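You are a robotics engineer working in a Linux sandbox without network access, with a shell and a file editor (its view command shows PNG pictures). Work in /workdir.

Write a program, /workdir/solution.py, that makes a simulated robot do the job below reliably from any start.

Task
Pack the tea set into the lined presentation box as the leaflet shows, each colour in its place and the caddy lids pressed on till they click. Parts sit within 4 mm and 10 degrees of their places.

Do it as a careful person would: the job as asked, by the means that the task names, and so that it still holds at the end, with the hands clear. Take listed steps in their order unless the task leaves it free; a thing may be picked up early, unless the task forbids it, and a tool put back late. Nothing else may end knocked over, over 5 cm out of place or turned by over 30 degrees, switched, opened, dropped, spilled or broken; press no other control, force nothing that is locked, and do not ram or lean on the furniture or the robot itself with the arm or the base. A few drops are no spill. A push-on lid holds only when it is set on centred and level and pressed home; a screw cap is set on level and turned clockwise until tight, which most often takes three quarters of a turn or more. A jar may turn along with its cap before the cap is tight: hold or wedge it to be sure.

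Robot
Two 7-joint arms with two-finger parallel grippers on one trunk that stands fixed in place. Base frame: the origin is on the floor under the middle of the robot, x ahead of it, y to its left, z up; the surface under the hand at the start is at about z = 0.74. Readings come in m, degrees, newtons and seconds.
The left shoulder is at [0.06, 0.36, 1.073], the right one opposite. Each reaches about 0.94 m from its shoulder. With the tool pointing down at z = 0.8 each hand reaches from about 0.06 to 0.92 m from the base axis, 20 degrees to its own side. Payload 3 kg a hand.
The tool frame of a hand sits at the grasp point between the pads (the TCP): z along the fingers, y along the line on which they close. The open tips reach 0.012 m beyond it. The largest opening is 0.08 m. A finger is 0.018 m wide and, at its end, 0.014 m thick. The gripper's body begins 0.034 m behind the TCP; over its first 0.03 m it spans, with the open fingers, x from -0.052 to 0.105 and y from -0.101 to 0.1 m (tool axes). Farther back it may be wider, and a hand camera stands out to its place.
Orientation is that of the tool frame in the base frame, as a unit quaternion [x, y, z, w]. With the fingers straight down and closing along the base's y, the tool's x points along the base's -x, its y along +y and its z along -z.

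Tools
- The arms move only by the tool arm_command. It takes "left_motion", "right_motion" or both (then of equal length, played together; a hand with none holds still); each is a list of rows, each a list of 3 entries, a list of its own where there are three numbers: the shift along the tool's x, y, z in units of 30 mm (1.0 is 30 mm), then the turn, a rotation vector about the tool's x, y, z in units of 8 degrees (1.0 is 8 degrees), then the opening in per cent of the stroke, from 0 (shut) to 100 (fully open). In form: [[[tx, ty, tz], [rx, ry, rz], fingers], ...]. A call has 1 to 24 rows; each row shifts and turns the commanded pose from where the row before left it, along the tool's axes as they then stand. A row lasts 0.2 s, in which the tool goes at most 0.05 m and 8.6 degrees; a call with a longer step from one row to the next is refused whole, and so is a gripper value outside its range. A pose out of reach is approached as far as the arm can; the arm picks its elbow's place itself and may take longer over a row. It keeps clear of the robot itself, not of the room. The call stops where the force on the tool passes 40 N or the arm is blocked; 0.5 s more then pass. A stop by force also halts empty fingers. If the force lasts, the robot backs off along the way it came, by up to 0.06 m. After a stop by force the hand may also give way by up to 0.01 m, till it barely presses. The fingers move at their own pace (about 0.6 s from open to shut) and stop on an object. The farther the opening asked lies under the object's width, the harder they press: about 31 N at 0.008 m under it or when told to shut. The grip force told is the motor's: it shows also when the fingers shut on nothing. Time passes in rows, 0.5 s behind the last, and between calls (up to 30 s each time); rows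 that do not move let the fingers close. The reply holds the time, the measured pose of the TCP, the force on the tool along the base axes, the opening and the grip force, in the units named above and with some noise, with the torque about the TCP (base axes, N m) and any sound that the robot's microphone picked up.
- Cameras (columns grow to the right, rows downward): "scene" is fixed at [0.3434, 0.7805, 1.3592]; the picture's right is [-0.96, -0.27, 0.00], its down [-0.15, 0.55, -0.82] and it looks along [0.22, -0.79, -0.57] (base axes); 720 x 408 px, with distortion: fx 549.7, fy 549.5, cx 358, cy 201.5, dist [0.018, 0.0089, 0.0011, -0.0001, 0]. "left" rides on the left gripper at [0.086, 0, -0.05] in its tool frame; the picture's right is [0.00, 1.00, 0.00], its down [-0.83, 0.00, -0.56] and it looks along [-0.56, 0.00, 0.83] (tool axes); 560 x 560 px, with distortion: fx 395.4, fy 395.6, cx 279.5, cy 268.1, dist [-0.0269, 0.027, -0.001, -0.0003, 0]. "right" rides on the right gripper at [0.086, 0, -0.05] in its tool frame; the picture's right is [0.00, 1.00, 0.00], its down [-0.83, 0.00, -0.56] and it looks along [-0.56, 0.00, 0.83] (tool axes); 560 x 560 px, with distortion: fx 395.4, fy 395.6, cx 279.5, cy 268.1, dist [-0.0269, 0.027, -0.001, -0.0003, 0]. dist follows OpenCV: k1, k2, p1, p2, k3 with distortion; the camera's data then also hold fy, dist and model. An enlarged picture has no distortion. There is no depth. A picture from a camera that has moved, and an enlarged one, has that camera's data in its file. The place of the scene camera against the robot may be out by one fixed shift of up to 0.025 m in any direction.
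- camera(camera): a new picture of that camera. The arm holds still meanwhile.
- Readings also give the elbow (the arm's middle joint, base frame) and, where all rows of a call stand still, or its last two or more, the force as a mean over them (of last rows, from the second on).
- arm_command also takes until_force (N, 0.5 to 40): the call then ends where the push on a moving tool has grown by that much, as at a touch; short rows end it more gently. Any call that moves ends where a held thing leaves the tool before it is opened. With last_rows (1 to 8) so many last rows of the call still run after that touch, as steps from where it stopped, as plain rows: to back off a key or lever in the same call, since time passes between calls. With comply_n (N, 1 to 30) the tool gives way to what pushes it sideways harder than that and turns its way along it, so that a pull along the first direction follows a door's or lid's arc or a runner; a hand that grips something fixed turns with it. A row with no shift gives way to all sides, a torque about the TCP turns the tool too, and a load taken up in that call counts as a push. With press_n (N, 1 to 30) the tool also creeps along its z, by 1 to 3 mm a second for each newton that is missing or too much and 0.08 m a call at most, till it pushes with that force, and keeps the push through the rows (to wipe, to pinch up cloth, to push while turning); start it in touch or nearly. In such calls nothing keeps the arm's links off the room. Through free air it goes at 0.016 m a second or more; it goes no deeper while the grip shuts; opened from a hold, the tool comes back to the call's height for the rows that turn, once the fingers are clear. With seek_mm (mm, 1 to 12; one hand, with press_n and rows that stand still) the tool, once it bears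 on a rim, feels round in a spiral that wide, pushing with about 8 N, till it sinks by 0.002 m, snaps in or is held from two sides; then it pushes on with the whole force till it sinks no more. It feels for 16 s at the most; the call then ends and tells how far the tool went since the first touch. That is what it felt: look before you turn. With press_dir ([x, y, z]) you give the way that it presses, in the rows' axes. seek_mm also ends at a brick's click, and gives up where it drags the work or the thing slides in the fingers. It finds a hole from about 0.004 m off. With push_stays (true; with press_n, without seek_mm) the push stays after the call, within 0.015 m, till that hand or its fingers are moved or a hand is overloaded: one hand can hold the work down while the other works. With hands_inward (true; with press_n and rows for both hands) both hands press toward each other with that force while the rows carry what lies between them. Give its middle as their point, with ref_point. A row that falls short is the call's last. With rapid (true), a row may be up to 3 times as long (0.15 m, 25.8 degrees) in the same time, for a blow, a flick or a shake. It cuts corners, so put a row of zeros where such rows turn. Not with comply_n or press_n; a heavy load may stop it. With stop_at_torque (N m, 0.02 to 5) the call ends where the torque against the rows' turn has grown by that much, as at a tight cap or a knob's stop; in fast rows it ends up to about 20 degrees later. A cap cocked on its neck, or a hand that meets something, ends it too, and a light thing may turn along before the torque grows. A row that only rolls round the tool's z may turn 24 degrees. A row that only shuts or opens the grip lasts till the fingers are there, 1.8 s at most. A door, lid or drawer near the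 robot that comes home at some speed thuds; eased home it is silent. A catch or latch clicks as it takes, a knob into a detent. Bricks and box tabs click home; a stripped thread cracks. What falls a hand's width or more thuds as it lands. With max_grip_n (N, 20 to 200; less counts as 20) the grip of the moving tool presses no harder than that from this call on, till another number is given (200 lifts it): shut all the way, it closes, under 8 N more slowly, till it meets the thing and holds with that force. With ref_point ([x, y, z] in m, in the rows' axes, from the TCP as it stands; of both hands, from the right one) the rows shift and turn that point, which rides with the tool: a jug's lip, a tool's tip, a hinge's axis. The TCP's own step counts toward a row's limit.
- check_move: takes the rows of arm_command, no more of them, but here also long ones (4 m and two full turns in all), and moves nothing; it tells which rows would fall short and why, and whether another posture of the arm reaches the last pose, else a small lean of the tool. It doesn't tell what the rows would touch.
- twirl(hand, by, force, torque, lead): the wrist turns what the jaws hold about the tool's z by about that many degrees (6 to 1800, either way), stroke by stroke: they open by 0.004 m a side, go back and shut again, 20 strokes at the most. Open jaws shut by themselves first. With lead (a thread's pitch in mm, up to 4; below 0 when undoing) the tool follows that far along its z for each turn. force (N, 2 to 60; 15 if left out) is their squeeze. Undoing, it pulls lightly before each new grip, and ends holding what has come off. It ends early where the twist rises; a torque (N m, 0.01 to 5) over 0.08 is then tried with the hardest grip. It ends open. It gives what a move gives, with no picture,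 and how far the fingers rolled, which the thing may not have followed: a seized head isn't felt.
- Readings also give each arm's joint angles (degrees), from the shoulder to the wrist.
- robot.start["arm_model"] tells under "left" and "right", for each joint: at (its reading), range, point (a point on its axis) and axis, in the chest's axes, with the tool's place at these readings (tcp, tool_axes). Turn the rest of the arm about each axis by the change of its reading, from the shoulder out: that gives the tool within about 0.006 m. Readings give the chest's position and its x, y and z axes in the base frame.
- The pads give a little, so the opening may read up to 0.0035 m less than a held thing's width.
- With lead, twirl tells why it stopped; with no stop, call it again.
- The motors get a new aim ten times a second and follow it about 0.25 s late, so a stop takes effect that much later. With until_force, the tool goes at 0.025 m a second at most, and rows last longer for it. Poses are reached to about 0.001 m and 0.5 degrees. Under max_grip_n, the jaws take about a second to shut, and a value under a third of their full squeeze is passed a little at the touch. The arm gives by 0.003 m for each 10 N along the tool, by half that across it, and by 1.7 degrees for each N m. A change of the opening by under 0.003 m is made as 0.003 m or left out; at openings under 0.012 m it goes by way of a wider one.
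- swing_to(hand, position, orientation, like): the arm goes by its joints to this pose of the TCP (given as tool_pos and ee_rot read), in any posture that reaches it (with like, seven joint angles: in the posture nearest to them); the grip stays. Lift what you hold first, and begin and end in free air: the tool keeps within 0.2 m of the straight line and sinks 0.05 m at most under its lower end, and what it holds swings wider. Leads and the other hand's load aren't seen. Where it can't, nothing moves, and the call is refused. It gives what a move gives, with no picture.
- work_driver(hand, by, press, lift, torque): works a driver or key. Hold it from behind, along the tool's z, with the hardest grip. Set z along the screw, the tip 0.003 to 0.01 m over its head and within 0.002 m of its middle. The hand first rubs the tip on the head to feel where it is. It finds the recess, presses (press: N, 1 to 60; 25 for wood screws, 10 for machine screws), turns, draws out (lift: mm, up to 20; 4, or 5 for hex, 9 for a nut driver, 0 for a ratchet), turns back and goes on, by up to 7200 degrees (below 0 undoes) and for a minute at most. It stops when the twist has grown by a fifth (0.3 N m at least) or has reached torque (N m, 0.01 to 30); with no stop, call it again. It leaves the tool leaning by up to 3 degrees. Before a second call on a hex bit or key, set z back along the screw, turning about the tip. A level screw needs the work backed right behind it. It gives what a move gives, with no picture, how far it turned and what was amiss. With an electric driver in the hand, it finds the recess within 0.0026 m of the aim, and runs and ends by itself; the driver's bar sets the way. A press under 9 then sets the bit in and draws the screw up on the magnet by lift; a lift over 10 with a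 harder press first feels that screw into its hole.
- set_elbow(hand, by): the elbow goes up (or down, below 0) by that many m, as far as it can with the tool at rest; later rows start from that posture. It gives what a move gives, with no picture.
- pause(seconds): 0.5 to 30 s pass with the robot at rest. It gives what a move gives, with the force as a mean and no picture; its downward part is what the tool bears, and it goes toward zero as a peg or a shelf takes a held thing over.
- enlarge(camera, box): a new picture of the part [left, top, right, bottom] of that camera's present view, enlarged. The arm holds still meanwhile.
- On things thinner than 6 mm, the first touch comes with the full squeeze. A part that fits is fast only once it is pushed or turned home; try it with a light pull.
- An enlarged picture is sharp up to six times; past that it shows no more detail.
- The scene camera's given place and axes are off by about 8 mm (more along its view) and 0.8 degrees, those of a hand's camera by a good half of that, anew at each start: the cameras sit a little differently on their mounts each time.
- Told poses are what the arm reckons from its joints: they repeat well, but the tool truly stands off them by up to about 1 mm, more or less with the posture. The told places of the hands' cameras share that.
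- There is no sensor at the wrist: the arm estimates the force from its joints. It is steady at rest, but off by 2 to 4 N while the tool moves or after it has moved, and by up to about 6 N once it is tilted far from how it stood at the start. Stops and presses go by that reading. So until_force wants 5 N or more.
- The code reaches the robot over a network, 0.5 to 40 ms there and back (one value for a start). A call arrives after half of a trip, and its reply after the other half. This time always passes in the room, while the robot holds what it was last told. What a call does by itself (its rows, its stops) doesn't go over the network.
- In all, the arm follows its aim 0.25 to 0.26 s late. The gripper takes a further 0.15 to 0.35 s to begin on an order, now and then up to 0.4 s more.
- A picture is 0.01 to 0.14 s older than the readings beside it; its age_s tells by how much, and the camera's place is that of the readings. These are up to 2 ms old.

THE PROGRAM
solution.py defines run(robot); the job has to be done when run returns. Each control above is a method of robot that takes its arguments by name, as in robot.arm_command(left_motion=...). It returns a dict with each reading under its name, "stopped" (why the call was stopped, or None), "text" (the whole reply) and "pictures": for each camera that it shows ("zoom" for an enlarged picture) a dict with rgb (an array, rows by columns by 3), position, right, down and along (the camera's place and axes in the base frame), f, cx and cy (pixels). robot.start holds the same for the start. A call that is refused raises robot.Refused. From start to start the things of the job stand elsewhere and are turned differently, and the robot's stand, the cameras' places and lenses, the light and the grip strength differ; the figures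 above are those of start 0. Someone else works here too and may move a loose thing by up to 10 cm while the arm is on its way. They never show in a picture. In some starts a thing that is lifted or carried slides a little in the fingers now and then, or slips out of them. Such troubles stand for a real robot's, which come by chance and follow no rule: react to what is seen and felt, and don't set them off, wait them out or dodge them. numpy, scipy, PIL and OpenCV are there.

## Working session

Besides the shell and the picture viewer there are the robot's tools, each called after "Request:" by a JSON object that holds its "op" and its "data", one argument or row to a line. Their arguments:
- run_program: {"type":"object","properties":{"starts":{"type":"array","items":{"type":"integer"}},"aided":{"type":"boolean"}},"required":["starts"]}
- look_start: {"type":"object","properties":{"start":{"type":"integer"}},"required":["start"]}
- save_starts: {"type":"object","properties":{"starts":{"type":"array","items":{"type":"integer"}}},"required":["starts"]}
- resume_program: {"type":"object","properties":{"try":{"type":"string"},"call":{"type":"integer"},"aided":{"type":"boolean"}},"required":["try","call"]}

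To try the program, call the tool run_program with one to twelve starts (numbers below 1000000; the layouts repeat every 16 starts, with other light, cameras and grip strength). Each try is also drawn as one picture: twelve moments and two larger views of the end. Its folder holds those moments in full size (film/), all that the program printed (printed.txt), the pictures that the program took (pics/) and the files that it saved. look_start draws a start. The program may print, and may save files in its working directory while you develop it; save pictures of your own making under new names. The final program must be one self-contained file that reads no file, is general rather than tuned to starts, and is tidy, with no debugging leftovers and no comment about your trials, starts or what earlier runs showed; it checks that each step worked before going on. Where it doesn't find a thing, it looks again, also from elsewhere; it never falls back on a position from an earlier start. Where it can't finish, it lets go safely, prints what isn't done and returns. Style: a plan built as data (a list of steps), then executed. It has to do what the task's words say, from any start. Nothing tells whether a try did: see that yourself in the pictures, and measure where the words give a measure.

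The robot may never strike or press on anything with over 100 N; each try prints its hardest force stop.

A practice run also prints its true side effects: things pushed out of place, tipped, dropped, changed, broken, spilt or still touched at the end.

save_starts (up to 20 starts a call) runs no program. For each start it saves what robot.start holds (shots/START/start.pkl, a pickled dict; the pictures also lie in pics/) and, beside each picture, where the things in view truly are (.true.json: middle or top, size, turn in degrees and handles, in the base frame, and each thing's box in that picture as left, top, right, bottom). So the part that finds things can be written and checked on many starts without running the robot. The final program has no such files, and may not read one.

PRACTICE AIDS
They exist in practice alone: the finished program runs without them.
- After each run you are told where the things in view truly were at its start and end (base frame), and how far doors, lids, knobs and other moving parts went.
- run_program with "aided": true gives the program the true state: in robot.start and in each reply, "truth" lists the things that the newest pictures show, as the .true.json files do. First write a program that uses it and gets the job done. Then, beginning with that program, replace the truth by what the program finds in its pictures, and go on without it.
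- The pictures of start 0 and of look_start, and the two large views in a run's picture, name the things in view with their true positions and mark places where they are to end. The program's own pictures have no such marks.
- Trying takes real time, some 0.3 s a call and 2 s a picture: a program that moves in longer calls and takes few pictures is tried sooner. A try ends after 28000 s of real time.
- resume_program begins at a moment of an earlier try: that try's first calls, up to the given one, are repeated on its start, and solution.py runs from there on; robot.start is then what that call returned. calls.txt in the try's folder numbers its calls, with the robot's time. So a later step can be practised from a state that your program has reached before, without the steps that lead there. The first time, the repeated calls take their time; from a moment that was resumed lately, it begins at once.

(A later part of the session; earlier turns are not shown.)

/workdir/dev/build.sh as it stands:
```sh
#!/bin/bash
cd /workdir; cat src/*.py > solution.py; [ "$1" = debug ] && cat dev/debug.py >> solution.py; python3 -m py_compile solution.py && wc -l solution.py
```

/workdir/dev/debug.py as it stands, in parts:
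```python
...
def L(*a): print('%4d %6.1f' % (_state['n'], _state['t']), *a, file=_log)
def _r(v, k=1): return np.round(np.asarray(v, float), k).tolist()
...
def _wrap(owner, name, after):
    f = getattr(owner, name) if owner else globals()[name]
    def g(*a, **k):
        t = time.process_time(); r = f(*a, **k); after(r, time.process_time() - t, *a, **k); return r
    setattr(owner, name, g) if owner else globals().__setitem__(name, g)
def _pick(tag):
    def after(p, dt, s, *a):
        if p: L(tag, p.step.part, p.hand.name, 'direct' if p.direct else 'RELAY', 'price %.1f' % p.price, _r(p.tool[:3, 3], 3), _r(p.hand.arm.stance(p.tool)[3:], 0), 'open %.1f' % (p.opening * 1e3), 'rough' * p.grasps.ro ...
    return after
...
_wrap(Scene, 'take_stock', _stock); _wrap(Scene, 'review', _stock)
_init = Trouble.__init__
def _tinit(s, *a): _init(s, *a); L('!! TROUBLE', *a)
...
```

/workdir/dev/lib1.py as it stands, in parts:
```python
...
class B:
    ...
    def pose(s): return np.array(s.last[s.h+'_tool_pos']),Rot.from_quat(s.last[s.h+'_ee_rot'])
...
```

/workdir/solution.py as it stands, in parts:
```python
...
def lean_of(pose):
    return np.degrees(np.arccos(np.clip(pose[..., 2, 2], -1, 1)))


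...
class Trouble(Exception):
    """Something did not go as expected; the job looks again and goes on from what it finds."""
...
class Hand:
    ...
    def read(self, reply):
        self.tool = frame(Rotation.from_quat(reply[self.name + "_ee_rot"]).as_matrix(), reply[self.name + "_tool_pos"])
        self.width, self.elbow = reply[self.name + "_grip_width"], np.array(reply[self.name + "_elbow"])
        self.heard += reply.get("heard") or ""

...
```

```bash
cd /workdir && cat src/00_head.py src/15_set.py
```

```text
"""Packs the tea set into its lined presentation box, step by step as the leaflet shows."""

import contextlib
import copy
import functools
import itertools
from collections import namedtuple

import cv2
import numpy as np
from scipy.ndimage import gaussian_filter1d
from scipy.optimize import linear_sum_assignment
from scipy.spatial import cKDTree
from scipy.spatial.transform import Rotation

MM = 0.001
UP = np.array([0.0, 0.0, 1.0])
DOWN = np.diag([-1.0, 1.0, -1.0])       # the tool with its fingers down, closing along the base's y

# The gripper's body, its camera and the wrist, as boxes (lowest corner, highest corner) in the tool's frame
HAND_BOXES = np.array([
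    [[-20, -101, -107], [20, 101, -34]], [[-32, -55, -107], [32, 55, -70]], [[-52, -17, -77], [-20, 17, -40]],
    [[73, -14, -80], [110, 14, -42]], [[20, -6, -100], [80, 6, -70]], [[-70, -70, -280], [70, 70, -107]]]) * MM


# ---------------------------------------------------------------------------
# Geometry: poses are 4 x 4 matrices, angles are in degrees
# ---------------------------------------------------------------------------

def unit(vectors):
    return vectors / np.maximum(np.linalg.norm(vectors, axis=-1, keepdims=True), 1e-12)


def dot(a, b):
    return (a * b).sum(-1)


def wrap(angle):
    return (angle + 180) % 360 - 180


def frame(rotation, position):
    rotation, position = np.asarray(rotation, float), np.asarray(position, float)
    pose = np.zeros(np.broadcast_shapes(rotation.shape[:-2], position.shape[:-1]) + (4, 4))
    pose[..., :3, :3], pose[..., :3, 3], pose[..., 3, 3] = rotation, position, 1
    return pose


def turn_matrix(vectors):
    """Rotation matrices of rotation vectors that are given in degrees."""
    vectors = np.asarray(vectors, float)
    return Rotation.from_rotvec(np.radians(vectors.reshape(-1, 3))).as_matrix().reshape(vectors.shape + (3,))


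def level(x, y, z, yaw=0.0):
    return frame(turn_matrix(np.multiply.outer(yaw, UP)), [x, y, z])


def inverse(pose):
    back = np.swapaxes(pose[..., :3, :3], -1, -2)
    return frame(back, -(back @ pose[..., :3, 3:])[..., 0])


def apply(pose, points):
    return points @ pose[:3, :3].T + pose[:3, 3]


def twisted(pose, twist, pivot):
    """The pose shifted by twist[:3] and turned about the pivot by twist[3:] (radians)."""
    turn = Rotation.from_rotvec(twist[3:]).as_matrix()
    return frame(turn, pivot + twist[:3] - turn @ pivot) @ pose


def raised(pose, height, way=UP):
    return frame(np.eye(3), np.multiply.outer(height, way)) @ pose


def backed(tool, distance):
    """The tool drawn back along its fingers."""
    return tool @ level(0, 0, -distance)


def yaw_of(pose):
    return np.degrees(np.arctan2(pose[..., 1, 0], pose[..., 0, 0]))


def lean_of(pose):
    return np.degrees(np.arccos(np.clip(pose[..., 2, 2], -1, 1)))


def alike(poses, pose, distance, angle):
    change = inverse(pose) @ poses
    cosine = (np.trace(change[..., :3, :3], axis1=-2, axis2=-1) - 1) / 2
    return (np.linalg.norm(change[..., :3, 3], axis=-1) < distance) & (cosine > np.cos(np.radians(angle)))


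def attitude(angles):
    """The tool's rotation for (yaw, pitch, roll); a positive pitch swings the fingers away from the camera."""
    yaw, pitch, roll = np.moveaxis(np.asarray(angles, float), -1, 0)
    return turn_matrix(np.multiply.outer(yaw, UP)) @ turn_matrix(np.stack([roll, -pitch, 0 * yaw], -1)) @ DOWN


def angles_of(rotation):
    """The inverse of attitude(), with the yaw between -180 and 180."""
    turn = rotation @ DOWN
    yaw = np.degrees(np.arctan2(turn[..., 1, 0] - turn[..., 0, 1], turn[..., 0, 0] + turn[..., 1, 1]))
    swing = turn_matrix(np.multiply.outer(-yaw, UP)) @ turn
    swing = np.degrees(Rotation.from_matrix(swing.reshape(-1, 3, 3)).as_rotvec()).reshape(yaw.shape + (3,))
    return np.stack([yaw, -swing[..., 1], swing[..., 0]], -1)


def bounds(points):
    return np.array([points.min(0), points.max(0)])


def corners(box, margin=0.0):
    """The eight corners of a box that is given as (lowest corner, highest corner)."""
    return np.array(list(itertools.product(*zip(box[0] - margin, box[1] + margin))))


def finger_boxes(width):
    """Both fingers at this opening, as boxes in the tool's frame."""
    one = np.array([[[-9, 0, -8], [9, 14.5, 12]], [[-10, 1, -15], [10, 20, -8]], [[-11, 6, -34], [11, 27, -15]]]) * MM
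    one[:, :, 1] += width / 2
    other = one.copy()
    other[:, :, 1] = -one[:, ::-1, 1]
    return np.vstack([one, other])


def gaps(points, tools, boxes, limit):
    """For each tool pose, the least gap between the points and boxes that ride with it, up to a limit."""
    def within(columns, low, high):
        return columns[:, ((columns > low[:, None]) & (columns < high[:, None])).all(0)]

    least = np.full(len(tools), limit)
    if not len(tools):
        return least
    back, boxes = tools[:, :3, :3].transpose(0, 2, 1), np.asarray(boxes)
    halves, middles = (boxes[:, 1] - boxes[:, 0]) / 2, boxes.mean(1) @ back + tools[:, None, :3, 3]
    extents = (halves + limit) @ np.abs(back)
    lows, highs = (middles - extents).min(0), (middles + extents).max(0)
    nearby = within(np.ascontiguousarray(points.T), lows.min(0), highs.max(0))
    for k, half in enumerate(halves):
        near = within(nearby, lows[k], highs[k])
        for first in range(0, near.shape[1], 1000):
            local = back @ near[:, first:first + 1000] - back @ middles[:, k, :, None]
            least = np.minimum(least, (np.abs(local) - half[:, None]).max(1).min(1))
    return least


def box_gaps(boxes, poses, others):
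    """For each pose, the least gap between boxes that stand still and others that ride with the pose."""
    def shadows(axes, boxes):
        return axes @ boxes.mean(1).T, np.abs(axes) @ (boxes[:, 1] - boxes[:, 0]).T / 2

    sides = poses[:, :3, :3].transpose(0, 2, 1)
    axes = unit(np.hstack([0 * sides + np.eye(3), sides, *(np.cross(sides, axis) for axis in np.eye(3))]))
    (middles, halves), (far_middles, far_halves) = shadows(axes, boxes), shadows(axes @ poses[:, :3, :3], others)
    apart = np.abs(middles[..., None] - (far_middles + axes @ poses[:, :3, 3:])[:, :, None])
    return (apart - halves[..., None] - far_halves[:, :, None]).max(1).min((1, 2))


def crowding(gap):
    """The price of working with so small a gap."""
    return np.interp(gap / MM, [1.5, 2.5, 4, 7], [5, 2.2, 0.7, 0], left=np.inf)


# ---------------------------------------------------------------------------
# The tea set: what each part looks like, where it may be held, and where it belongs
# ---------------------------------------------------------------------------

# shape:  its geometry;  paint: points that show its colour
# marks:  (points, weights for red, green and blue) that answer most when the part's turn is guessed right
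# grasps: the ways to hold it, cheapest first;  clasps(): the ways for when it has fallen
# turns:  the turns at which it looks the same, or None if it is round;  spins: its poses with another side up alike
Kind = namedtuple("Kind", "shape paint marks grasps clasps turns spins", defaults=(None, (), (), (), (0,), ()))

# tools: tool poses in the part's frame, each with its price;  holds: the part's pose in the tool's frame once gripped
# plays: how much wider than the part the fingers may open;  rough grasps only serve to fetch a part nearer
Grasps = namedtuple("Grasps", "prices tools holds width plays rough")

PITCHES = (0, 7, -7, 14, -14, 21, -21, -27, -33, -38)
CONTACTS = [(0, 2, 0), (0, 6, 0.4), (0, 10.3, 1.5), (5.5, 9.5, 3), (-5.5, 9.5, 3)]
WIDEST = 80


def pinches(width, plays, lows, yaws, spots=(0,), rolls=(0,), price=0.0, pitches=PITCHES, short=0, aside=0, skew=0):
    """Grasps across a width at spots along the part's x, with the pads reaching down to each (height, price).

    The tool may stop short of the spot. It may also stand aside or close at a skew; the pads then push the part home.
    """
    x, yaw, roll = np.array(list(itertools.product(spots, yaws, rolls)), float).T
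    plays = np.unique(np.minimum(np.array(plays) + 2 * abs(aside) + abs(skew), WIDEST - width))[::-1]
    price = price + np.abs(x) / 30 + np.abs(roll) / 8 + abs(aside) / 6 + abs(skew) / 10

    def tools(low, pitch, heading, aside):
        rotation = attitude(np.c_[heading, np.full(len(x), pitch), roll])
        height = low + np.abs(rotation[:, 2]) @ [9, -width / 2, 12]
        return frame(rotation, (np.c_[x, 0 * x, height] + level(0, 0, 0, heading)[:, :3, :2] @ [short, aside]) * MM)

    return [Grasps(price + low_price + abs(pitch) / 12, tools(low, pitch, yaw + skew, aside),
                   inverse(tools(low, pitch, yaw, 0)), width * MM, plays * MM, bool(short or any(rolls)))
            for (low, low_price), pitch in itertools.product(lows, pitches)]


def stretches(width, plays, lows, yaws, short=11, asides=(0, 12, -12), skews=(0,), **more):
    """Grasps with the very tips of the fingers and the hand laid far over, for parts at the end of the arm's reach."""
    return [grasps for aside, skew in itertools.product(asides, skews) for grasps in pinches(
        width, plays, [(low, k) for k, low in enumerate(lows)], yaws, price=3, pitches=(-27, -32, -36, -40, -45),
        short=short, aside=aside, skew=skew, **more)]


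def off_axis(angle):
    """The tool's yaws at which the fingers close at least this far from a handle or spout."""
    return ANY_YAW[np.abs(ANY_YAW % 180 - 90) >= angle]


def wall_pinches(radius, height):
    """Grasps of a vessel's wall, with one finger inside it; as they shut, the fingers draw it toward the hand."""
    yaw, side = np.array(list(itertools.product(ANY_YAW, (1, -1)))).T

    def tools(pitch, roll, reach):
        rotation = attitude(np.c_[yaw, np.full(len(yaw), pitch), roll * side])
        inner_pad = rotation[..., 1] * reach * side[:, None] + 7 * rotation[..., 2]
        return frame(rotation, ((height - 4.5) * UP - inner_pad) * MM)

    return [Grasps(np.full(len(yaw), 6 + abs(pitch) / 12 + roll / 8), tools(pitch, roll, opening / 2 + 9),
                   inverse(tools(pitch, 0, radius)), 5 * MM, np.array([opening - 5]) * MM, True)
            for pitch in (0, -14, -21, -24, -27, -33) for roll, opening in ((0, WIDEST), (6, WIDEST), (12, 48))]


def about_middle(shape, vectors):
    turns, middle = turn_matrix(vectors), shape.height / 2 * UP
    return frame(turns, middle - turns @ middle)


def right_way_up(poses, spins, up):
    """Of the poses that look just like each of these, the one whose top points most nearly this way."""
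    options = poses[:, None] @ spins
    return options[np.arange(len(poses)), (options[..., :3, 2] @ up).argmax(1)]


def clasps(shape, spins, width, heights, turns=None, spots=(0,), contacts=CONTACTS):
    """Grasps across a width from every side: the tool closes along the part's y, with a contact (x, z, price) of its
    pads on a spot of the part's x at one of the heights, and is then turned about the part's middle."""
    plays = np.minimum([20, 12, 6], WIDEST - width)
    turns = about_middle(shape, np.outer(ALL_ROUND, UP) if turns is None else turns)[:, None]
    for height, pitch, (x, z, price) in itertools.product(heights, range(0, 360, 15), contacts):
        tools = frame(attitude([0, pitch, 0]), np.array([(spot, 0, height) for spot in spots]) * MM)
        tools = (turns @ tools @ level(-x * MM, 0, -z * MM)).reshape(-1, 4, 4)
        room = np.min([gaps(shape.skin, tools, finger_boxes((width + play) * MM), 7 * MM) for play in plays[:2]], 0)
        yield Grasps(price + crowding(room + MM), tools, right_way_up(inverse(tools), spins, -UP), width * MM,
                     plays * MM, False)


def clear_of(shape, grasps):
    """The grasps, priced by how near the hand comes to the part itself."""
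    prices = grasps.prices + crowding(gaps(shape.skin, inverse(grasps.holds), HAND_BOXES, 7 * MM))
    if grasps.rough:
        prices += crowding(gaps(shape.skin, grasps.tools, finger_boxes(grasps.width + grasps.plays[-1]), 4 * MM))
    keep = np.isfinite(prices)
    return grasps._replace(prices=prices[keep], tools=grasps.tools[keep], holds=grasps.holds[keep])


def kind(shape, paint, grasps, fallen, marks=(), turns=None, wall=None, spins=((0, 0, 0),)):
    def ranked(options):
        return sorted((option for option in options if len(option.prices)), key=lambda option: option.prices.min())

    spins = about_middle(shape, spins)
    return Kind(shape, np.vstack([curve[0] for curve in paint]) * MM,
                [(np.array(points, float) * MM, np.array(weights, float)) for points, weights in marks],
                ranked([clear_of(shape, option) for option in grasps]
                       + (wall_pinches(wall, shape.height / MM) if wall else [])),
                functools.cache(lambda: ranked(clear_of(shape, option) for way in fallen
                                               for option in clasps(shape, spins, *way))), turns, spins)


ALL_ROUND = np.arange(0, 360, 10)
ANY_YAW = np.arange(0, 360, 4)
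QUARTERS = np.outer((0, 90, 180, 270), (1, 0, 0))
VENT_IN_VIEW = np.arange(50, 320, 10)
CELADON = (-1, 0.3, 0.7)

BOX = Kind(Case())
LEAFLET = Kind(Board())
RACK = Kind(Angular((104, 70, 16)))
CUP = kind(Round([(13, 0), (13.3, 2.5), (18.5, 5.5), (21.4, 11), (22.4, 17), (22.8, 23), (23.8, 24.7), (24.2, 25.8),
                  (23.6, 27.2), (22.3, 27.7)], mouth=(26, 24, 20.2), brims=[(20.2, 26), (24.1, 25.7)], sole=[10.1]),
           [ring(22, 27.3, 16), ring(18, 20, 16)],
           pinches(48, (18, 10, 5), [(16, 0), (18, 0.4), (20.5, 1.5)], ALL_ROUND)
           + stretches(48, (18, 10), (13,), ANY_YAW), [(46.5, (15, 20))], wall=21.5)
CADDY = kind(Round([(22.3, 0), (23, 0.7), (23, 49.6), (22.6, 50)], mouth=(50, 23, 20.3), circles=[(20.3, 50)]),
             [ring(21.6, 50, 24)],
             pinches(46, (18, 10, 5), [(30, 0), (37, 1)], ALL_ROUND) + stretches(46, (18, 10), (29,), ANY_YAW),
             [(46, (10, 25, 40))], wall=21)
CADDY_LID = kind(Round([(19, 0), (19, 5.9), (23.1, 6), (23.1, 15.6), (22.7, 16.6), (21.7, 17), (0, 17.1)],
                       mouth=(15, 23.1)),
                 [ring(14, 17, 16)],
                 pinches(46.2, (18, 10, 5), [(8.5, 0)], ALL_ROUND) + stretches(46.2, (18, 10), (4,), ANY_YAW, short=9),
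                 [(46.2, (9, 12))])
LID_PUSHES = pinches(0, (12,), [(17, 0)], ALL_ROUND)
PITCHER = kind(Round([(21, 0), (24.4, 3), (25.7, 8), (26.2, 15), (25.8, 22), (25, 30), (24.3, 38), (24.4, 44),
                      (25.1, 47), (25.1, 47.7)], mouth=(48, 25, 22.1), brims=[(22.1, 47.7), (25.1, 47.4)], beak=3.3),
               [ring(23.5, 48, 24)],
               pinches(50, (18, 10, 6), [(27.5, 0), (33, 0.5), (39, 1.5)], off_axis(28))
               + stretches(50, (22,), (22,), ANY_YAW, asides=(0, 10, -10)), [(51.5, (14, 28))],
               marks=[([(27, y, 47.7) for y in (-1.5, 0, 1.5)], CELADON),
                      ([(23.5, y, 47.7) for y in (-1, 1)], (0, 0, -0.5))], turns=(0,), wall=23)
STRAINER = kind(Round([(12.5, 0), (20, 12.6), (29, 12.7), (29, 20)], mouth=(19, 29, 27, 17.7),
                      circles=[(26.9, 20), (17.9, 14.5), (11.5, 3.3)], brims=[(29, 20)]),
                [ring(21, 14.5, 16), ring(28, 20, 16)],
                pinches(58, (16, 10, 5), [(5, 0), (9, 0.3), (12.5, 1)], ALL_ROUND)
                + stretches(58, (16, 10), (5,), ANY_YAW, asides=(0, 7, -7)), [(58, (14, 17))])
POT_LID = kind(Round([(13.6, 0), (13.6, 6), (17.3, 6.1), (17.7, 7.2), (16.2, 8.9), (10, 12), (3.2, 13.5), (3, 17),
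                      (4.5, 19.5), (5, 21.5), (4.5, 24.5), (2.5, 26.5), (0, 27)], mouth=(7.5, 17.6),
                     circles=[(1.7, 12, 8.7)], brims=[(17.6, 7.5)], tubes=[[(0, 18, 3.5), (0, 22, 5)]]),
               [ring(13, 11, 16)], pinches(10.5, (16, 8), [(15.5, 0), (17.5, 1)], VENT_IN_VIEW)
               + pinches(10.5, (16, 8), [(15.5, 0), (17.5, 1)], np.setdiff1d(ALL_ROUND, VENT_IN_VIEW), price=1.5)
               + stretches(10.5, (16, 8), (15,), ANY_YAW, short=5), [(35, (7,)), (10.5, (22,))],
               marks=[(ring(0.7, 12, 5, (8.7, 0))[0], (0, -0.5, -0.5))], turns=(0,))
HANDLE = [(-27, 39.3, 5.8), (-32, 41.6, 5.4), (-38, 42.3, 5), (-43.4, 39.8, 4.5), (-46.4, 34.4, 4.1), (-46.8, 28.5, 3.8),
          (-45.3, 23.2, 3.9), (-41.9, 19, 4.2), (-37.4, 15.7, 4.4), (-30, 13.5, 4.8)]
SPOUT = [(28.5, 26, 10), (30.3, 38, 7.8), (33.8, 46.5, 4.4)]
TEAPOT = kind(Round([(20, 0), (21, 2.5), (27, 7), (30, 13), (31.5, 19), (31.8, 25), (31, 31), (28.9, 37), (25.7, 42),
                     (21.5, 45.5), (19.3, 47.9), (18.6, 48.7)], mouth=(47, 19.5, 15),
                    circles=[(15.1, 46.7), (18.2, 48.7)], tubes=[HANDLE, SPOUT]),
              [ring(24, 43, 16)],
              pinches(63.2, (16, 10, 5), [(16.5, 0), (19.5, 0.7)], off_axis(28))
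              + stretches(63.2, (18,), (14, 20), off_axis(22), asides=(0, 2, -2), rolls=range(-10, 11, 5)),
              [(63.2, (20, 26), np.outer(ANY_YAW, UP))],
              marks=[([(x, 0, z) for x, z, _ in HANDLE[2:8]], CELADON)], turns=(0,))
COASTER = kind(Angular((7, 54, 54), rounding=1.8, disc=20), [line((0, -26, 54), (0, 26, 54), 3)],
               pinches(7, (10, 3.6), [(40, 0), (45, 1)], (90, 270))
               + pinches(54, (16, 8), [(38, 0)], (0, 180), price=4),
               [(54, (17, 27, 37), QUARTERS), (7, (27,), [(0, 0, 90), (0, 0, 270)], (-14, 0, 14),
                                               [(0, 18, 0), (0, 23, 0.3), (0, 29, 1)])],
               turns=(0, 180), spins=QUARTERS)
SCOOP = kind(Angular((114, 16, 19.5), rounding=0.6, channel=(102, 10.3)),
             [line((-55, y, 19.5), (55, y, 19.5), 5) for y in (-6.5, 6.5)],
             pinches(16, (14, 6), [(11, 0), (14, 1), (15.6, 3)], (0, 180), range(-48, 49, 16))
             + pinches(16, (22, 12), [(8, 0), (11, 0.3), (14, 1)], (0, 180), range(-51, 52, 17), range(-20, 21, 4), 1.5)
             + stretches(16, (20,), (4, 10.5), (0, 180), 9, (0,), range(-40, 41, 20), spots=range(-36, 37, 12),
                         rolls=range(-12, 13, 6)),
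             [(width, (9.75,), QUARTERS[k::2], range(-45, 46, 15)) for k, width in enumerate((16, 19.5))],
             marks=[([(x, 0, 19.5) for x in (-55, -52, -49, -47)], (1, 0, -0.5))], turns=(0,))
SCOOP_RAKES = pinches(0, (12,), [(15, 0)], (90, 270), range(-28, 43, 7), pitches=(-30, -35, -40, -45))

# Colours as tint() gives them.
GLAZE, BAMBOO = (0.0, -0.31, -0.41), (-0.13, 0.09, 0.19)
PARTS = {
    "pitcher": (PITCHER, GLAZE), "teapot": (TEAPOT, GLAZE), "strainer": (STRAINER, GLAZE), "pot lid": (POT_LID, GLAZE),
    "red caddy": (CADDY, (-0.48, 0.46, 0.07)), "green caddy": (CADDY, (-0.46, -0.35, -0.24)),
    "red lid": (CADDY_LID, (-0.5, 0.69, 0.13)), "green lid": (CADDY_LID, (-0.47, -0.51, -0.32)),
    "white cup": (CUP, (0.21, -0.12, -0.3)), "yellow cup": (CUP, (-0.09, 0.03, 0.36)),
    "pink cup": (CUP, (0.02, 0.16, -0.17)), "green cup": (CUP, (-0.27, -0.35, -0.23)),
    "blue cup": (CUP, (-0.43, -0.28, -0.71)), "black cup": (CUP, (-0.74, -0.08, -0.29)),
    "scoop": (SCOOP, BAMBOO), **{f"coaster {number}": (COASTER, BAMBOO) for number in (1, 2, 3, 4)},
}

# A part goes onto its base with its foot at seat = (x, y, z in mm, turn). It first can touch the base `entry` mm above
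# that, and may be let go `slack` mm above it. Steps of one stage may be taken in any order.
Step = namedtuple("Step", "stage part base seat entry slack click", defaults=(14, 0, False))

PLAN = [
    Step(1, "pitcher", "box", (62, 64, 10, -90)),
    Step(1, "teapot", "box", (-28, 64, 10, 0)),
    Step(2, "strainer", "pitcher", (0, 0, 35, 0), entry=12.7),
    Step(2, "pot lid", "teapot", (0, 0, 40.5, 0), entry=8.5),
    Step(3, "red caddy", "box", (-131, 64, 10, 0)),
    Step(3, "green caddy", "box", (131, 64, 10, 0)),
    Step(4, "red lid", "red caddy", (0, 0, 44, 0), entry=6, click=True),
    Step(4, "green lid", "green caddy", (0, 0, 44, 0), entry=6, click=True),
    Step(5, "green cup", "box", (-128, -74, 10, 0), slack=2),
    Step(5, "white cup", "box", (-128, -12, 10, 0), slack=2),
    Step(5, "yellow cup", "box", (-64, -12, 10, 0), slack=2),
    Step(5, "blue cup", "box", (-64, -74, 10, 0), slack=2),
    Step(5, "pink cup", "box", (0, -12, 10, 0), slack=2),
    Step(5, "black cup", "box", (0, -74, 10, 0), slack=2),
    Step(6, "scoop", "box", (98, -78, 10, 0), slack=4.5),
    Step(6, "coaster 1", "box", (62, -8, 10, 0)),
    Step(6, "coaster 2", "box", (87, -8, 10, 0)),
    Step(6, "coaster 3", "box", (112, -8, 10, 0)),
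    Step(6, "coaster 4", "box", (137, -8, 10, 0)),
]
```

```bash
cd /workdir && cat src/40_reach.py && cat dev/sum.sh dev/lg.sh dev/fm.py dev/end.py dev/t10.py
```

```text
# ---------------------------------------------------------------------------
# Reach and room: which poses a hand can take, and how it gets from one to another.
# A stance is a tool pose as (x, y, z, yaw, pitch, roll), with the yaw counted the way the wrist has to turn.
# ---------------------------------------------------------------------------

RELEASE_PLAYS = np.array([12, 6, 2.4]) * MM


def pose_of(stances):
    return frame(attitude(stances[..., 3:]), stances[..., :3])


def between(start, end, stride, turn):
    """Evenly spaced stances after the start, up to the end, no further apart than the stride and the turn."""
    change = end - start
    count = int(max(np.linalg.norm(change[:3]) / stride, np.linalg.norm(change[3:]) / turn)) + 1
    return np.linspace(start, end, count + 1)[1:]


class Arm:
    """The reach of one arm with its elbow up."""
    UPPER, FORE, FLANGE, OFFSET = 0.3266, 0.3928, 0.207, 0.088

    def __init__(self, shoulder):
        self.shoulder, self.side = np.array(shoulder), np.sign(shoulder[1])

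    def forearm(self, wrist):
        span = np.linalg.norm(wrist, axis=-1)
        bend = np.arccos(np.clip((span ** 2 + self.FORE ** 2 - self.UPPER ** 2) / (2 * span * self.FORE), -1, 1))
        slope = (np.arcsin(wrist[..., 2] / span) - bend - np.radians(12.1))[..., None]
        return np.cos(slope) * unit(wrist * [1, 1, 0]) + np.sin(slope) * UP

    def posture(self, tools):
        """The wrist's place as seen from the shoulder, and how far it swings, bends and twists from mid-range."""
        ahead = tools[..., :3, 2]
        flange = tools[..., :3, 3] - self.FLANGE * ahead - self.shoulder
        across = unit(np.cross(ahead, flange * [1, 1, 0]))
        out = np.cross(across, ahead)
        forearm = self.forearm(flange - self.OFFSET * out)
        bend = np.arctan2(dot(forearm, out), dot(forearm, ahead))
        swing = np.arctan2(dot(forearm, across), np.maximum(dot(forearm, out), 0.25))
        twist = np.degrees(np.arctan2(dot(tools[..., :3, 0], across), -dot(tools[..., :3, 0], out)))
        wrist = flange - self.OFFSET * (np.cos(swing)[..., None] * out + np.sin(swing)[..., None] * across)
        return wrist, self.side * np.degrees(swing), np.degrees(bend), wrap(self.side * twist + 45)

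    def strain(self, tools):
        """The price of holding these poses; infinite where the arm can't."""
        wrist, swing, bend, twist = self.posture(tools)
        return (np.interp(np.linalg.norm(wrist, axis=-1), [0.2, 0.69, 0.71, 0.7178], [0, 0, 0.6, 2], np.inf, np.inf)
                + np.interp(np.abs(swing), [15, 45], [0, 2], right=np.inf)
                + np.interp(bend, [-15, 0, 12], [6, 3, 0], left=np.inf)
                + np.interp(np.abs(twist), [159, 161], [0, 0.5], right=np.inf)
                + np.interp(np.abs(twist + swing), [140, 159, 164, 205], [0, 1, 4, 6], right=np.inf)
                + np.interp(self.side * tools[..., 1, 3], [-0.28, -0.1], [1, 0], left=np.inf))

    def stance(self, tools):
        angles = angles_of(tools[..., :3, :3])
        out = tools[..., :3, 3] - self.shoulder
        middle = np.degrees(np.arctan2(out[..., 1], out[..., 0])) - 45 * self.side
        angles[..., 0] = middle + wrap(angles[..., 0] - middle)
        return np.concatenate([tools[..., :3, 3], angles], -1)

    def drawn_in(self, stance, radius):
        """The stance moved toward the shoulder till it is within this radius of it."""
        out = (stance[:3] - self.shoulder)[:2]
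        return np.r_[self.shoulder[:2] + out * min(1, radius / np.linalg.norm(out)), stance[2:]]


def meeting(giver, taker, relative, place):
    """The price and the giver's tool pose for a hand-over: both tools point inward, and no wrist is twisted far."""
    across, side = giver.side * unit(relative[:3, 2] - UP), np.array([0, 1, 0])
    square = turn_matrix(np.degrees(np.arccos(across @ side)) * unit(np.cross(across, side)))
    tools, price = frame(turn_matrix(np.outer(ALL_ROUND, side)) @ square, place), 0
    for arm, poses in ((giver, tools), (taker, tools @ relative)):
        price += (np.interp(arm.side * arm.stance(poses)[:, 3], [-215, -160, -30, 80, 95], [9, 0.3, 0, 0.3, 9])
                  + np.interp(poses[:, 0, 2], [-0.6, -0.3, 0.1, 0.5, 0.8], [9, 0.2, 0, 0.2, 9])
                  + np.interp(poses[:, 2, 2], [0, 0.3], [0, 9]))
    return max(0, price.min() - 1), tools[price.argmin()]


class Room:
    """What a hand has to keep off: the table, things at given poses, and the clutter, whose outline is only rough."""

    def __init__(self, scene, poses):
        points = np.vstack([np.zeros(3)] + [apply(pose, thing.shape.skin) for thing, pose in poses.items()]) - MM * UP
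        self.table, self.points, self.clutter = scene.table, np.asfortranarray(points), np.asfortranarray(scene.clutter)
        self.tall = cKDTree(self.points[self.points[:, 2] > self.table + 0.035])

    def gap(self, tools, boxes, limit):
        boxes, rise = np.asarray(boxes), tools[:, 2, :3]
        lowest = (rise @ boxes.sum(1).T - np.abs(rise) @ (boxes[:, 1] - boxes[:, 0]).T).min(1) / 2 + tools[:, 2, 3]
        return np.minimum(gaps(self.points, tools, boxes, limit), lowest - self.table + MM)

    def body_gap(self, arm, tools, limit):
        wrist = arm.shoulder + arm.posture(tools)[0]
        return np.minimum(self.gap(tools, HAND_BOXES, limit), self.tall.query(wrist, distance_upper_bound=0.1)[0] - 0.075)

    def rate(self, arm, tools, grasps, letting_go=False):
        """The price of gripping or letting go at each tool pose, and the opening that leaves the most room there."""
        plays, ease = (RELEASE_PLAYS, 1.2 * MM) if letting_go else (grasps.plays, 0)
        price, opening = arm.strain(tools), np.zeros(len(tools))
        live = np.isfinite(price)
        if live.any():
            price[live] += crowding(self.body_gap(arm, tools[live], 7 * MM))
            live = np.isfinite(price)
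        if live.any():
            fingers = [finger_boxes(grasps.width + play) for play in plays]
            room = np.array([self.gap(tools[live], boxes, min(play / 2 + MM, 7 * MM))
                             for boxes, play in zip(fingers, plays)])
            clutter = gaps(self.clutter, tools[live], [*HAND_BOXES, *fingers[0]], 10 * MM)
            price[live] += crowding(room.max(0) + ease) + np.interp(clutter / MM, [-5, 0, 10], [10, 3, 0], np.inf)
            opening[live] = grasps.width + plays[room.argmax(0)]
        return price, opening

    def route(self, arm, start, goal, boxes, loaded):
        """Stances from one tool pose to another: up, across as low as is safe, and down. The boxes ride along."""
        ends, whole = np.array([start, goal]), [*HAND_BOXES, *boxes]
        end_gaps = gaps(self.clutter, ends, whole, 0.02)
        lowest = self.table + 0.06 - (np.vstack([corners(box) for box in boxes]) @ start[2, :3]).min()
        start, goal = arm.stance(start), arm.stance(goal)
        best, best_price = None, 18
        for price, across in crossings(arm, start, goal, lowest, loaded):
            if price >= best_price:
                continue
            stances = np.vstack([across[0]] + [between(a, b, 0.02, 7) for a, b in zip(across, across[1:])])
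            tools, away = pose_of(stances), np.linalg.norm(stances[:, None, :3] - ends[:, :3, 3], axis=2)
            price += arm.strain(tools[away[:, 0] > 0.01]).max(initial=0) / 3
            price += 20 * (np.abs(arm.stance(tools) - stances).max() > 90)
            if price < best_price:      # near its ends the way can't be clearer of the clutter than they are
                clutter = (gaps(self.clutter, tools, whole, 0.02) - (end_gaps + away / 6).min(1).clip(max=0)).min()
                price += np.interp(clutter / MM, [-3, 0, 8, 20], [20, 7, 2.5, 0])
            if price < best_price:
                gap = min(self.body_gap(arm, tools, 0.02).min(), self.gap(tools, boxes, 0.02).min())
                price += np.interp(gap / MM, [-3, 2, 8, 20], [20, 8, 3, 0])
            if price < best_price:
                best, best_price = [start, *across, goal], price
        if best is None:
            raise Trouble("there is no clear way for the hand")
        return best


def crossings(arm, start, goal, lowest, loaded):
    """Ways across from above one stance to above another, each with its price: plain ones, then random detours."""
    def above(end, height):
        return np.r_[end[:2], max(end[2], lowest + height), end[3:]]

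    for height, (detour, radius), upright in itertools.product(
            (0, 0.02, 0.04, 0.07, 0.11, 0.16, 0.23), enumerate((1.0, 0.76, 0.68, 0.6)), range(2 - loaded)):
        first, last = above(start, height), above(goal, height)
        inner = [arm.drawn_in(end, radius) * ([1, 1, 1, 1, 0, 0] if upright else 1) for end in (first, last)]
        yield 8 * height + 0.3 * detour + 0.2 * upright, [first, *inner, last]
    chance = np.random.default_rng(0)
    for _ in range(600):
        ends = np.array([above(end, chance.uniform(-0.04, 0.09)) for end in (start, goal)])
        shifts = chance.normal(size=(2, 6)) * chance.uniform(size=(2, 1)) * [0.12, 0.12, 0.08, 25, 0, 0]
        shifts[:, 2] = np.abs(shifts[:, 2])
        yield 1.5 + 4 * np.linalg.norm(shifts[:, :3], axis=1).sum(), [ends[0], *(ends + shifts), ends[1]]


#!/bin/bash
# summary of debug runs
for r in "$@"; do echo "== $r"; grep "TROUBLE\|TEXT\|RELAY\|EARLY\|END\|REFUSED\|Traceback\|Error\|STOCK.*lost \['" /workdir/runs/$r/log.txt | grep -v "heard: snap$\|final\|out of reach, approached as far as the arm can: row 1$" | cut -c1-${W:-170} | head -${N:-25}; done
#!/bin/bash
# lg.sh run from to [grep -v pattern]
awk -v a=$2 -v b=$3 '$1>=a && $1<=b' /workdir/runs/$1/log.txt | grep -v "seat price\|${4:-zzzz}" | sed 's/ q $//; s/  */ /g; s/, /,/g; s/r\[-*0.0,-*0.0,-*0.0\]//' | cut -c1-${W:-170}
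"""fm.py run:call[:kind] ...  -> a.png (small)"""
from fv import *
ims=[]; Rs={}
for a in sys.argv[1:]:
    run,call,*k=a.split(':'); run=glob.glob('/workdir/runs/*_start'+run)[-1] if run.isdigit() and 0 else sorted(glob.glob('/workdir/runs/*_start'+run))[-1] if run.isdigit() else run
    R=Rs.setdefault(run,None) or Run(run); Rs[run]=R
    F=[f for f in R.fits if f['views'] and any(v[1]==int(call) for v in f['views']) and (not k or k[0]=='raw' or f['name']==k[0])]
    if k and k[0]=='raw':
        n=sum(1 for e in R.log[1:int(call)+1] if e[2].get('pictures')); im=cv2.resize(cv2.imread(R.files[n-1]),(336,336),interpolation=cv2.INTER_AREA); cv2.putText(im,a,(4,14),0,.5,(255,255,255)); ims.append(im); continue
    for name in dict.fromkeys(f['name'] for f in F):
        f=max((f for f in F if f['name']==name),key=lambda f:f['score']); v=R.view([v for v in f['views'] if v[1]==int(call)][0])
        im=overlay(v,G[name].shape,f['out'],f['floor'],size=336); cv2.putText(im,'%s %s %.2f'%(a,name,f['score']),(4,14),0,.45,(255,255,255)); ims.append(im)
mont(ims,4,1,'a.png')
"""the box at the end of each run of a batch, rectified from the last hand pictures -> a.png"""
from fv import *
ims=[]
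for d in sorted(glob.glob('/workdir/runs/%s_start*'%sys.argv[1])):
    R=Run(d); F=[f for f in R.fits if f['name']=='BOX' and f['score']>.5 and len(f['views'])>=2 and f['seen']>.4]
    if not F: print('none',d); continue
    f=F[-1]; V=[R.view(r,False) for r in f['views']]
    for v in V: v.cover=v.shows(v.project(apply(f['out'],G['BOX'].shape.skin[::20]))).mean()+.3*(-v.pose[2,2])
    v=max(V,key=lambda v:v.cover); k=1.05e-3
    plane=f['out']@np.array([[k,0,-.2],[0,-k,.145],[0,0,.035],[0,0,1]])
    im=cv2.warpPerspective(v.image,v.matrix@plane,(380,270),flags=cv2.INTER_CUBIC|cv2.WARP_INVERSE_MAP).clip(0,255).astype(np.uint8)[...,::-1].copy()
    cv2.putText(im,d.split('start')[1],(4,14),0,.5,(255,255,255),2); ims.append(im)
mont(ims,4,1,'a.png')
"""survey of a debug run -> pickled scene + views;  t10.py run ..."""
from ov import *; from data import *
G=load('30'); globals().update(G)
def survey(run,n=None):
    n=n or (14 if run<"019" else 18); P=pics("/workdir/runs/"+run)[:n]; eyes={h:Eye() for h in('left','right')}; V=[mkview(G,h,p,l,eyes[h]) for h,p,l in P]
    try:
        poses,ey,table=pickle.load(open('sv_%s.pkl'%run,'rb')); S=Scene(); S.table=table
        for h in eyes: eyes[h].__dict__.update(ey[h])
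        for v in V: v.place()
        for t in [S.box,S.leaflet,S.rack,*S.parts.values()]:
            if t.name in poses: S.move(t,poses[t.name])
        S.carve(V)
    except FileNotFoundError:
        S=Scene(); S.take_stock(V); pickle.dump(({x.name:x.pose for x in S.known()},{h:e.__dict__ for h,e in eyes.items()},S.table),open('sv_%s.pkl'%run,'wb'))
    return S,V
def heights(S,V,x=(.42,.92),y=(-.62,-.2),k=1.3e-3):
    ch=Chart((x[0],y[0]),(x[1],y[1]),k); F=[v.flatten(ch,S.table) for v in V if v.hand=='right']; f=np.array([np.where(s[...,None],a,np.nan) for a,s in F])
    import warnings; warnings.simplefilter('ignore'); im=np.nan_to_num(np.nanmedian(f,0)).astype(np.uint8)[...,::-1].copy()
    for p in S.clutter:
        z=p[2]-S.table
        if z>.03: cv2.circle(im,(int((p[1]-y[0])/k),int((p[0]-x[0])/k)),1,(255,0,0) if z<.07 else (0,255,0) if z<.115 else (0,255,255) if z<.16 else (0,0,255),-1)
    return im[::-1,::-1].copy()
if __name__=='__main__':
    from mont import mont
    ims=[]
    for r in sys.argv[1:]: S,V=survey(r); im=heights(S,V); cv2.putText(im,r[-2:],(4,14),0,.5,(255,255,255),2); ims.append(im)
    mont(ims,4,1,'a.png')
```

```bash
cd /workdir && python3 - <<'E'
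s=open('dev/debug.py').read()
s=s.replace("_init = Trouble.__init__", '''_wrap(Planner, 'tidy', _pick('== TIDY'))
_wrap(Planner, 'righting', lambda p, dt, *a: _state.get('righting') and L('  righting', type(p).__name__, p and 'price %.1f' % p.price, '%.1fs' % dt))
_wrap(None, 'pin_down', lambda m, dt, sc, part, views, spot: L('      pin', part.name, _r(spot, 3), 'score %.2f' % m.score, '' if m.pose is None else '%s lean %.0f n %d' % (_r(m.pose[:3, 3], 3), lean_of(m.pose), m.count), '%.1fs' % dt))
_wrap(Scene, 'settle', lambda r, dt, s, part, *a: L('== FOUND', part.name, _r(part.middle, 4), 'lean %.0f' % lean_of(part.pose)))
def _enter(owner, name):
    f = getattr(owner, name)
    def g(*a, **k):
        L('  >>', name); was = _state.get('righting'); _state['righting'] = name == 'right'
        try: return f(*a, **k)
        finally: _state['righting'] = was
    setattr(owner, name, g)
for _n in ('right', 'hand_over', 'find', 'set_aside', 'inspect'): _enter(Job, _n)
_init = Trouble.__init__''')
open('dev/debug.py','w').write(s)
E
cat > dev/mkdrop.sh <<'E'
#!/bin/bash
# mkdrop.sh SEED RATE TILT INBOX WHOEXPR
cd /workdir; (cat src/*.py dev/debug.py; echo "SEED, RATE, TILT, INBOX = $1, $2, $3, $4"; echo "WHO = lambda name: ${5:-True}"; cat dev/drop.py) > solution.py; python3 -m py_compile solution.py && wc -l solution.py
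E
chmod +x dev/mkdrop.sh; dev/mkdrop.sh 1 0.15 0.3 0.25; sed -i 's/"TROUBLE\\|/"DROP\\|FOUND\\|TIDY\\|righting\\|TROUBLE\\|/' dev/sum.sh; cat dev/sum.sh
```

```text
2521 solution.py
#!/bin/bash
# summary of debug runs
for r in "$@"; do echo "== $r"; grep "DROP\|FOUND\|TIDY\|righting\|TROUBLE\|TEXT\|RELAY\|EARLY\|END\|REFUSED\|Traceback\|Error\|STOCK.*lost \['" /workdir/runs/$r/log.txt | grep -v "heard: snap$\|final\|out of reach, approached as far as the arm can: row 1$" | cut -c1-${W:-170} | head -${N:-25}; done
```

Request:
{"op": "run_program", "data": {
  "starts": [5,6,9,10]
}}

```text
start 5: the program ran to its end; ended at 975 s after 494 calls; force stops 0; side effects: none; picture: runs/027_start5/film.png
truly, at the start (base frame, m): lined presentation box middle [0.63, 0.0, 0.759], turned -90.0 degrees; tasting cup middle [0.631, 0.303, 0.754], turned -153.0 degrees; tasting cup middle [0.704, 0.211, 0.754], turned 93.0 degrees; tasting cup middle [0.536, 0.266, 0.754], turned -164.0 degrees; tasting cup middle [0.864, 0.298, 0.754], turned 134.0 degrees; tasting cup middle [0.402, 0.26, 0.754], turned -12.0 degrees; little teapot middle [0.73, 0.307, 0.765], turned -61.0 degrees; little teapot lid middle [0.785, 0.093, 0.754], turned -92.0 degrees; sharing pitcher middle [0.799, 0.034, 0.764], turned 179.0 degrees; tea strainer middle [0.794, -0.141, 0.75], turned 77.0 degrees; sample caddy middle [0.406, -0.151, 0.765], turned 160.0 degrees; sample caddy middle [0.437, -0.074, 0.765], turned -118.0 degrees; cup coaster middle [0.708, -0.235, 0.772], turned -95.0 degrees; cup coaster middle [0.706, -0.26, 0.772], turned -95.0 degrees; cup coaster middle [0.704, -0.284, 0.772], turned -95.0 degrees; cup coaster middle [0.702, -0.309, 0.772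], turned -95.0 degrees
truly, at the end (base frame, m): lined presentation box middle [0.63, 0.0, 0.759], turned -90.0 degrees; tasting cup middle [0.619, 0.128, 0.764], turned -44.0 degrees; tasting cup middle [0.618, 0.064, 0.764], turned -103.0 degrees; tasting cup middle [0.618, 0.0, 0.764], turned 43.0 degrees; tasting cup middle [0.557, 0.127, 0.764], turned 156.0 degrees; tasting cup middle [0.557, 0.064, 0.764], turned -116.0 degrees; tasting cup middle [0.556, 0.0, 0.764], turned 11.0 degrees; little teapot middle [0.693, 0.034, 0.775], turned -90.0 degrees; little teapot lid middle [0.693, 0.028, 0.804], turned -88.0 degrees; sharing pitcher middle [0.696, -0.062, 0.774], turned 178.0 degrees; tea strainer middle [0.698, -0.062, 0.796], turned 57.0 degrees; sample caddy middle [0.695, 0.131, 0.775], turned -150.0 degrees; sample caddy middle [0.695, -0.131, 0.775], turned -179.0 degrees; cup coaster middle [0.623, -0.112, 0.777], turned -90.0 degrees; cup coaster middle [0.623, -0.062, 0.777], turned -90.0 degrees; cup coaster middle [0.621, -0.137, 0.777], turned -90.0 degrees
the pitcher is not where it was
the blue cup slipped out of the fingers
the black cup slipped out of the fingers
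the coaster 1 needs another grasp
The tea set is packed.

start 6: the program ran to its end; ended at 740 s after 367 calls; force stops 0; side effects: none; picture: runs/027_start6/film.png
truly, at the start (base frame, m): lined presentation box middle [0.517, -0.061, 0.759], turned 170.0 degrees; tasting cup middle [0.673, 0.186, 0.754], turned 179.0 degrees; tasting cup middle [0.599, 0.149, 0.754], turned -173.0 degrees; tasting cup middle [0.51, 0.169, 0.754], turned 5.0 degrees; tasting cup middle [0.593, 0.221, 0.754], turned 165.0 degrees; tasting cup middle [0.78, -0.038, 0.754], turned -92.0 degrees; little teapot middle [0.847, 0.235, 0.765], turned 55.0 degrees; little teapot lid middle [0.818, 0.042, 0.754], turned 76.0 degrees; sharing pitcher middle [0.77, 0.134, 0.764], turned -12.0 degrees; tea strainer middle [0.85, -0.09, 0.75], turned 90.0 degrees; sample caddy middle [0.545, -0.308, 0.765], turned 124.0 degrees; sample caddy middle [0.931, -0.358, 0.765], turned 51.0 degrees; cup coaster middle [0.814, -0.262, 0.772], turned -112.0 degrees; cup coaster middle [0.805, -0.286, 0.772], turned -112.0 degrees; cup coaster middle [0.796, -0.309, 0.772], turned -112.0 degrees; cup coaster middle [0.787, -0.332, 0.772], turned -112.0 degrees
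truly, at the end (base frame, m): lined presentation box middle [0.517, -0.061, 0.759], turned 170.0 degrees; tasting cup middle [0.645, -0.073, 0.764], turned 76.0 degrees; tasting cup middle [0.583, -0.059, 0.764], turned -123.0 degrees; tasting cup middle [0.52, -0.049, 0.764], turned -14.0 degrees; tasting cup middle [0.657, -0.01, 0.764], turned -126.0 degrees; tasting cup middle [0.593, 0.002, 0.764], turned -42.0 degrees; tasting cup middle [0.531, 0.013, 0.764], turned 107.0 degrees; little teapot middle [0.54, -0.13, 0.775], turned 169.0 degrees; little teapot lid middle [0.533, -0.129, 0.804], turned 170.0 degrees; sharing pitcher middle [0.444, -0.112, 0.774], turned 80.0 degrees; tea strainer middle [0.443, -0.112, 0.796], turned -110.0 degrees; sample caddy middle [0.635, -0.147, 0.775], turned 144.0 degrees; sample caddy middle [0.377, -0.099, 0.775], turned -99.0 degrees; cup coaster middle [0.409, -0.032, 0.777], turned 170.0 degrees; cup coaster middle [0.458, -0.041, 0.777], turned -11.0 degrees; cup coaster middle [0.433, -0.038, 0.777], turned 170.0 degrees
the white cup slipped out of the fingers
there is no clear way for the hand
The tea set is packed.

start 9: the program ran to its end; ended at 786 s after 377 calls; force stops 0; side effects: none; picture: runs/027_start9/film.png
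truly, at the start (base frame, m): lined presentation box middle [0.63, 0.1, 0.759], turned -90.0 degrees; tasting cup middle [0.786, 0.153, 0.754], turned -27.0 degrees; tasting cup middle [0.384, 0.188, 0.754], turned 96.0 degrees; tasting cup middle [0.64, 0.398, 0.754], turned 132.0 degrees; tasting cup middle [0.409, 0.098, 0.754], turned -78.0 degrees; tasting cup middle [0.534, 0.335, 0.754], turned -140.0 degrees; tasting cup middle [0.69, 0.316, 0.754], turned -109.0 degrees; little teapot middle [0.826, 0.4, 0.765], turned 57.0 degrees; little teapot lid middle [0.462, 0.176, 0.754], turned -111.0 degrees; sharing pitcher middle [0.795, 0.251, 0.764], turned 165.0 degrees; tea strainer middle [0.858, -0.186, 0.75], turned -116.0 degrees; sample caddy middle [0.476, 0.02, 0.765], turned -88.0 degrees; sample caddy middle [0.511, -0.153, 0.765], turned -167.0 degrees; cup coaster middle [0.722, -0.146, 0.772], turned -98.0 degrees; cup coaster middle [0.719, -0.171, 0.772], turned -98.0 degrees; cup coaster middle [0.715, -0.196, 0.772], turned -98.0 degrees
truly, at the end (base frame, m): lined presentation box middle [0.63, 0.1, 0.759], turned -90.0 degrees; tasting cup middle [0.618, 0.228, 0.764], turned 33.0 degrees; tasting cup middle [0.619, 0.164, 0.764], turned 136.0 degrees; tasting cup middle [0.618, 0.099, 0.764], turned 143.0 degrees; tasting cup middle [0.556, 0.227, 0.764], turned -118.0 degrees; tasting cup middle [0.557, 0.164, 0.764], turned -150.0 degrees; tasting cup middle [0.556, 0.1, 0.764], turned -138.0 degrees; little teapot middle [0.695, 0.134, 0.775], turned -90.0 degrees; little teapot lid middle [0.696, 0.127, 0.804], turned -89.0 degrees; sharing pitcher middle [0.696, 0.039, 0.774], turned -179.0 degrees; tea strainer middle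 [0.696, 0.039, 0.796], turned -116.0 degrees; sample caddy middle [0.693, 0.23, 0.775], turned -48.0 degrees; sample caddy middle [0.694, -0.03, 0.775], turned -106.0 degrees; cup coaster middle [0.622, 0.038, 0.777], turned -90.0 degrees; cup coaster middle [0.622, -0.037, 0.777], turned -90.0 degrees; cup coaster middle [0.622, -0.011, 0.777], turned -90.0 degrees
the teapot is not where it was
there is no clear way for the hand
the coaster 1 slipped out of the fingers
The tea set is packed.

start 10: the program ran to its end; ended at 750 s after 383 calls; force stops 0; side effects: none; picture: runs/027_start10/film.png
truly, at the start (base frame, m): lined presentation box middle [0.63, 0.0, 0.759], turned -90.0 degrees; tasting cup middle [0.437, 0.126, 0.754], turned -138.0 degrees; tasting cup middle [0.449, 0.236, 0.754], turned -76.0 degrees; tasting cup middle [0.679, 0.258, 0.754], turned 86.0 degrees; tasting cup middle [0.562, 0.22, 0.754], turned -9.0 degrees; tasting cup middle [0.773, 0.215, 0.754], turned -104.0 degrees; tasting cup middle [0.603, 0.303, 0.754], turned 0.0 degrees; little teapot middle [0.88, 0.3, 0.765], turned -80.0 degrees; little teapot lid middle [0.793, 0.145, 0.754], turned -115.0 degrees; sharing pitcher middle [0.8, 0.064, 0.764], turned -179.0 degrees; tea strainer middle [0.787, -0.099, 0.75], turned 93.0 degrees; sample caddy middle [0.372, -0.125, 0.765], turned -4.0 degrees; sample caddy middle [0.452, -0.204, 0.765], turned -18.0 degrees; cup coaster middle [0.597, -0.217, 0.772], turned -89.0 degrees; cup coaster middle [0.598, -0.242, 0.772], turned -89.0 degrees; cup coaster middle [0.598, -0.267, 0.772], turned -89.0 degrees
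truly, at the end (base frame, m): lined presentation box middle [0.63, 0.0, 0.759], turned -90.0 degrees; tasting cup middle [0.618, 0.128, 0.764], turned 132.0 degrees; tasting cup middle [0.618, 0.064, 0.764], turned -6.0 degrees; tasting cup middle [0.619, 0.001, 0.764], turned 65.0 degrees; tasting cup middle [0.557, 0.127, 0.764], turned -101.0 degrees; tasting cup middle [0.555, 0.064, 0.764], turned -75.0 degrees; tasting cup middle [0.557, -0.001, 0.764], turned -90.0 degrees; little teapot middle [0.692, 0.035, 0.776], turned -90.0 degrees; little teapot lid middle [0.691, 0.028, 0.805], turned -89.0 degrees; sharing pitcher middle [0.695, -0.062, 0.774], turned 179.0 degrees; tea strainer middle [0.696, -0.061, 0.796], turned 113.0 degrees; sample caddy middle [0.695, 0.131, 0.775], turned 26.0 degrees; sample caddy middle [0.694, -0.131, 0.775], turned -78.0 degrees; cup coaster middle [0.623, -0.062, 0.777], turned -90.0 degrees; cup coaster middle [0.622, -0.086, 0.777], turned -90.0 degrees; cup coaster middle [0.623, -0.137, 0.777], turned -90.0 degrees
the green cup could not be gripped
the green cup did not go in
the pink cup slipped out of the fingers
the coaster 4 slipped out of the fingers
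The tea set is packed.
```

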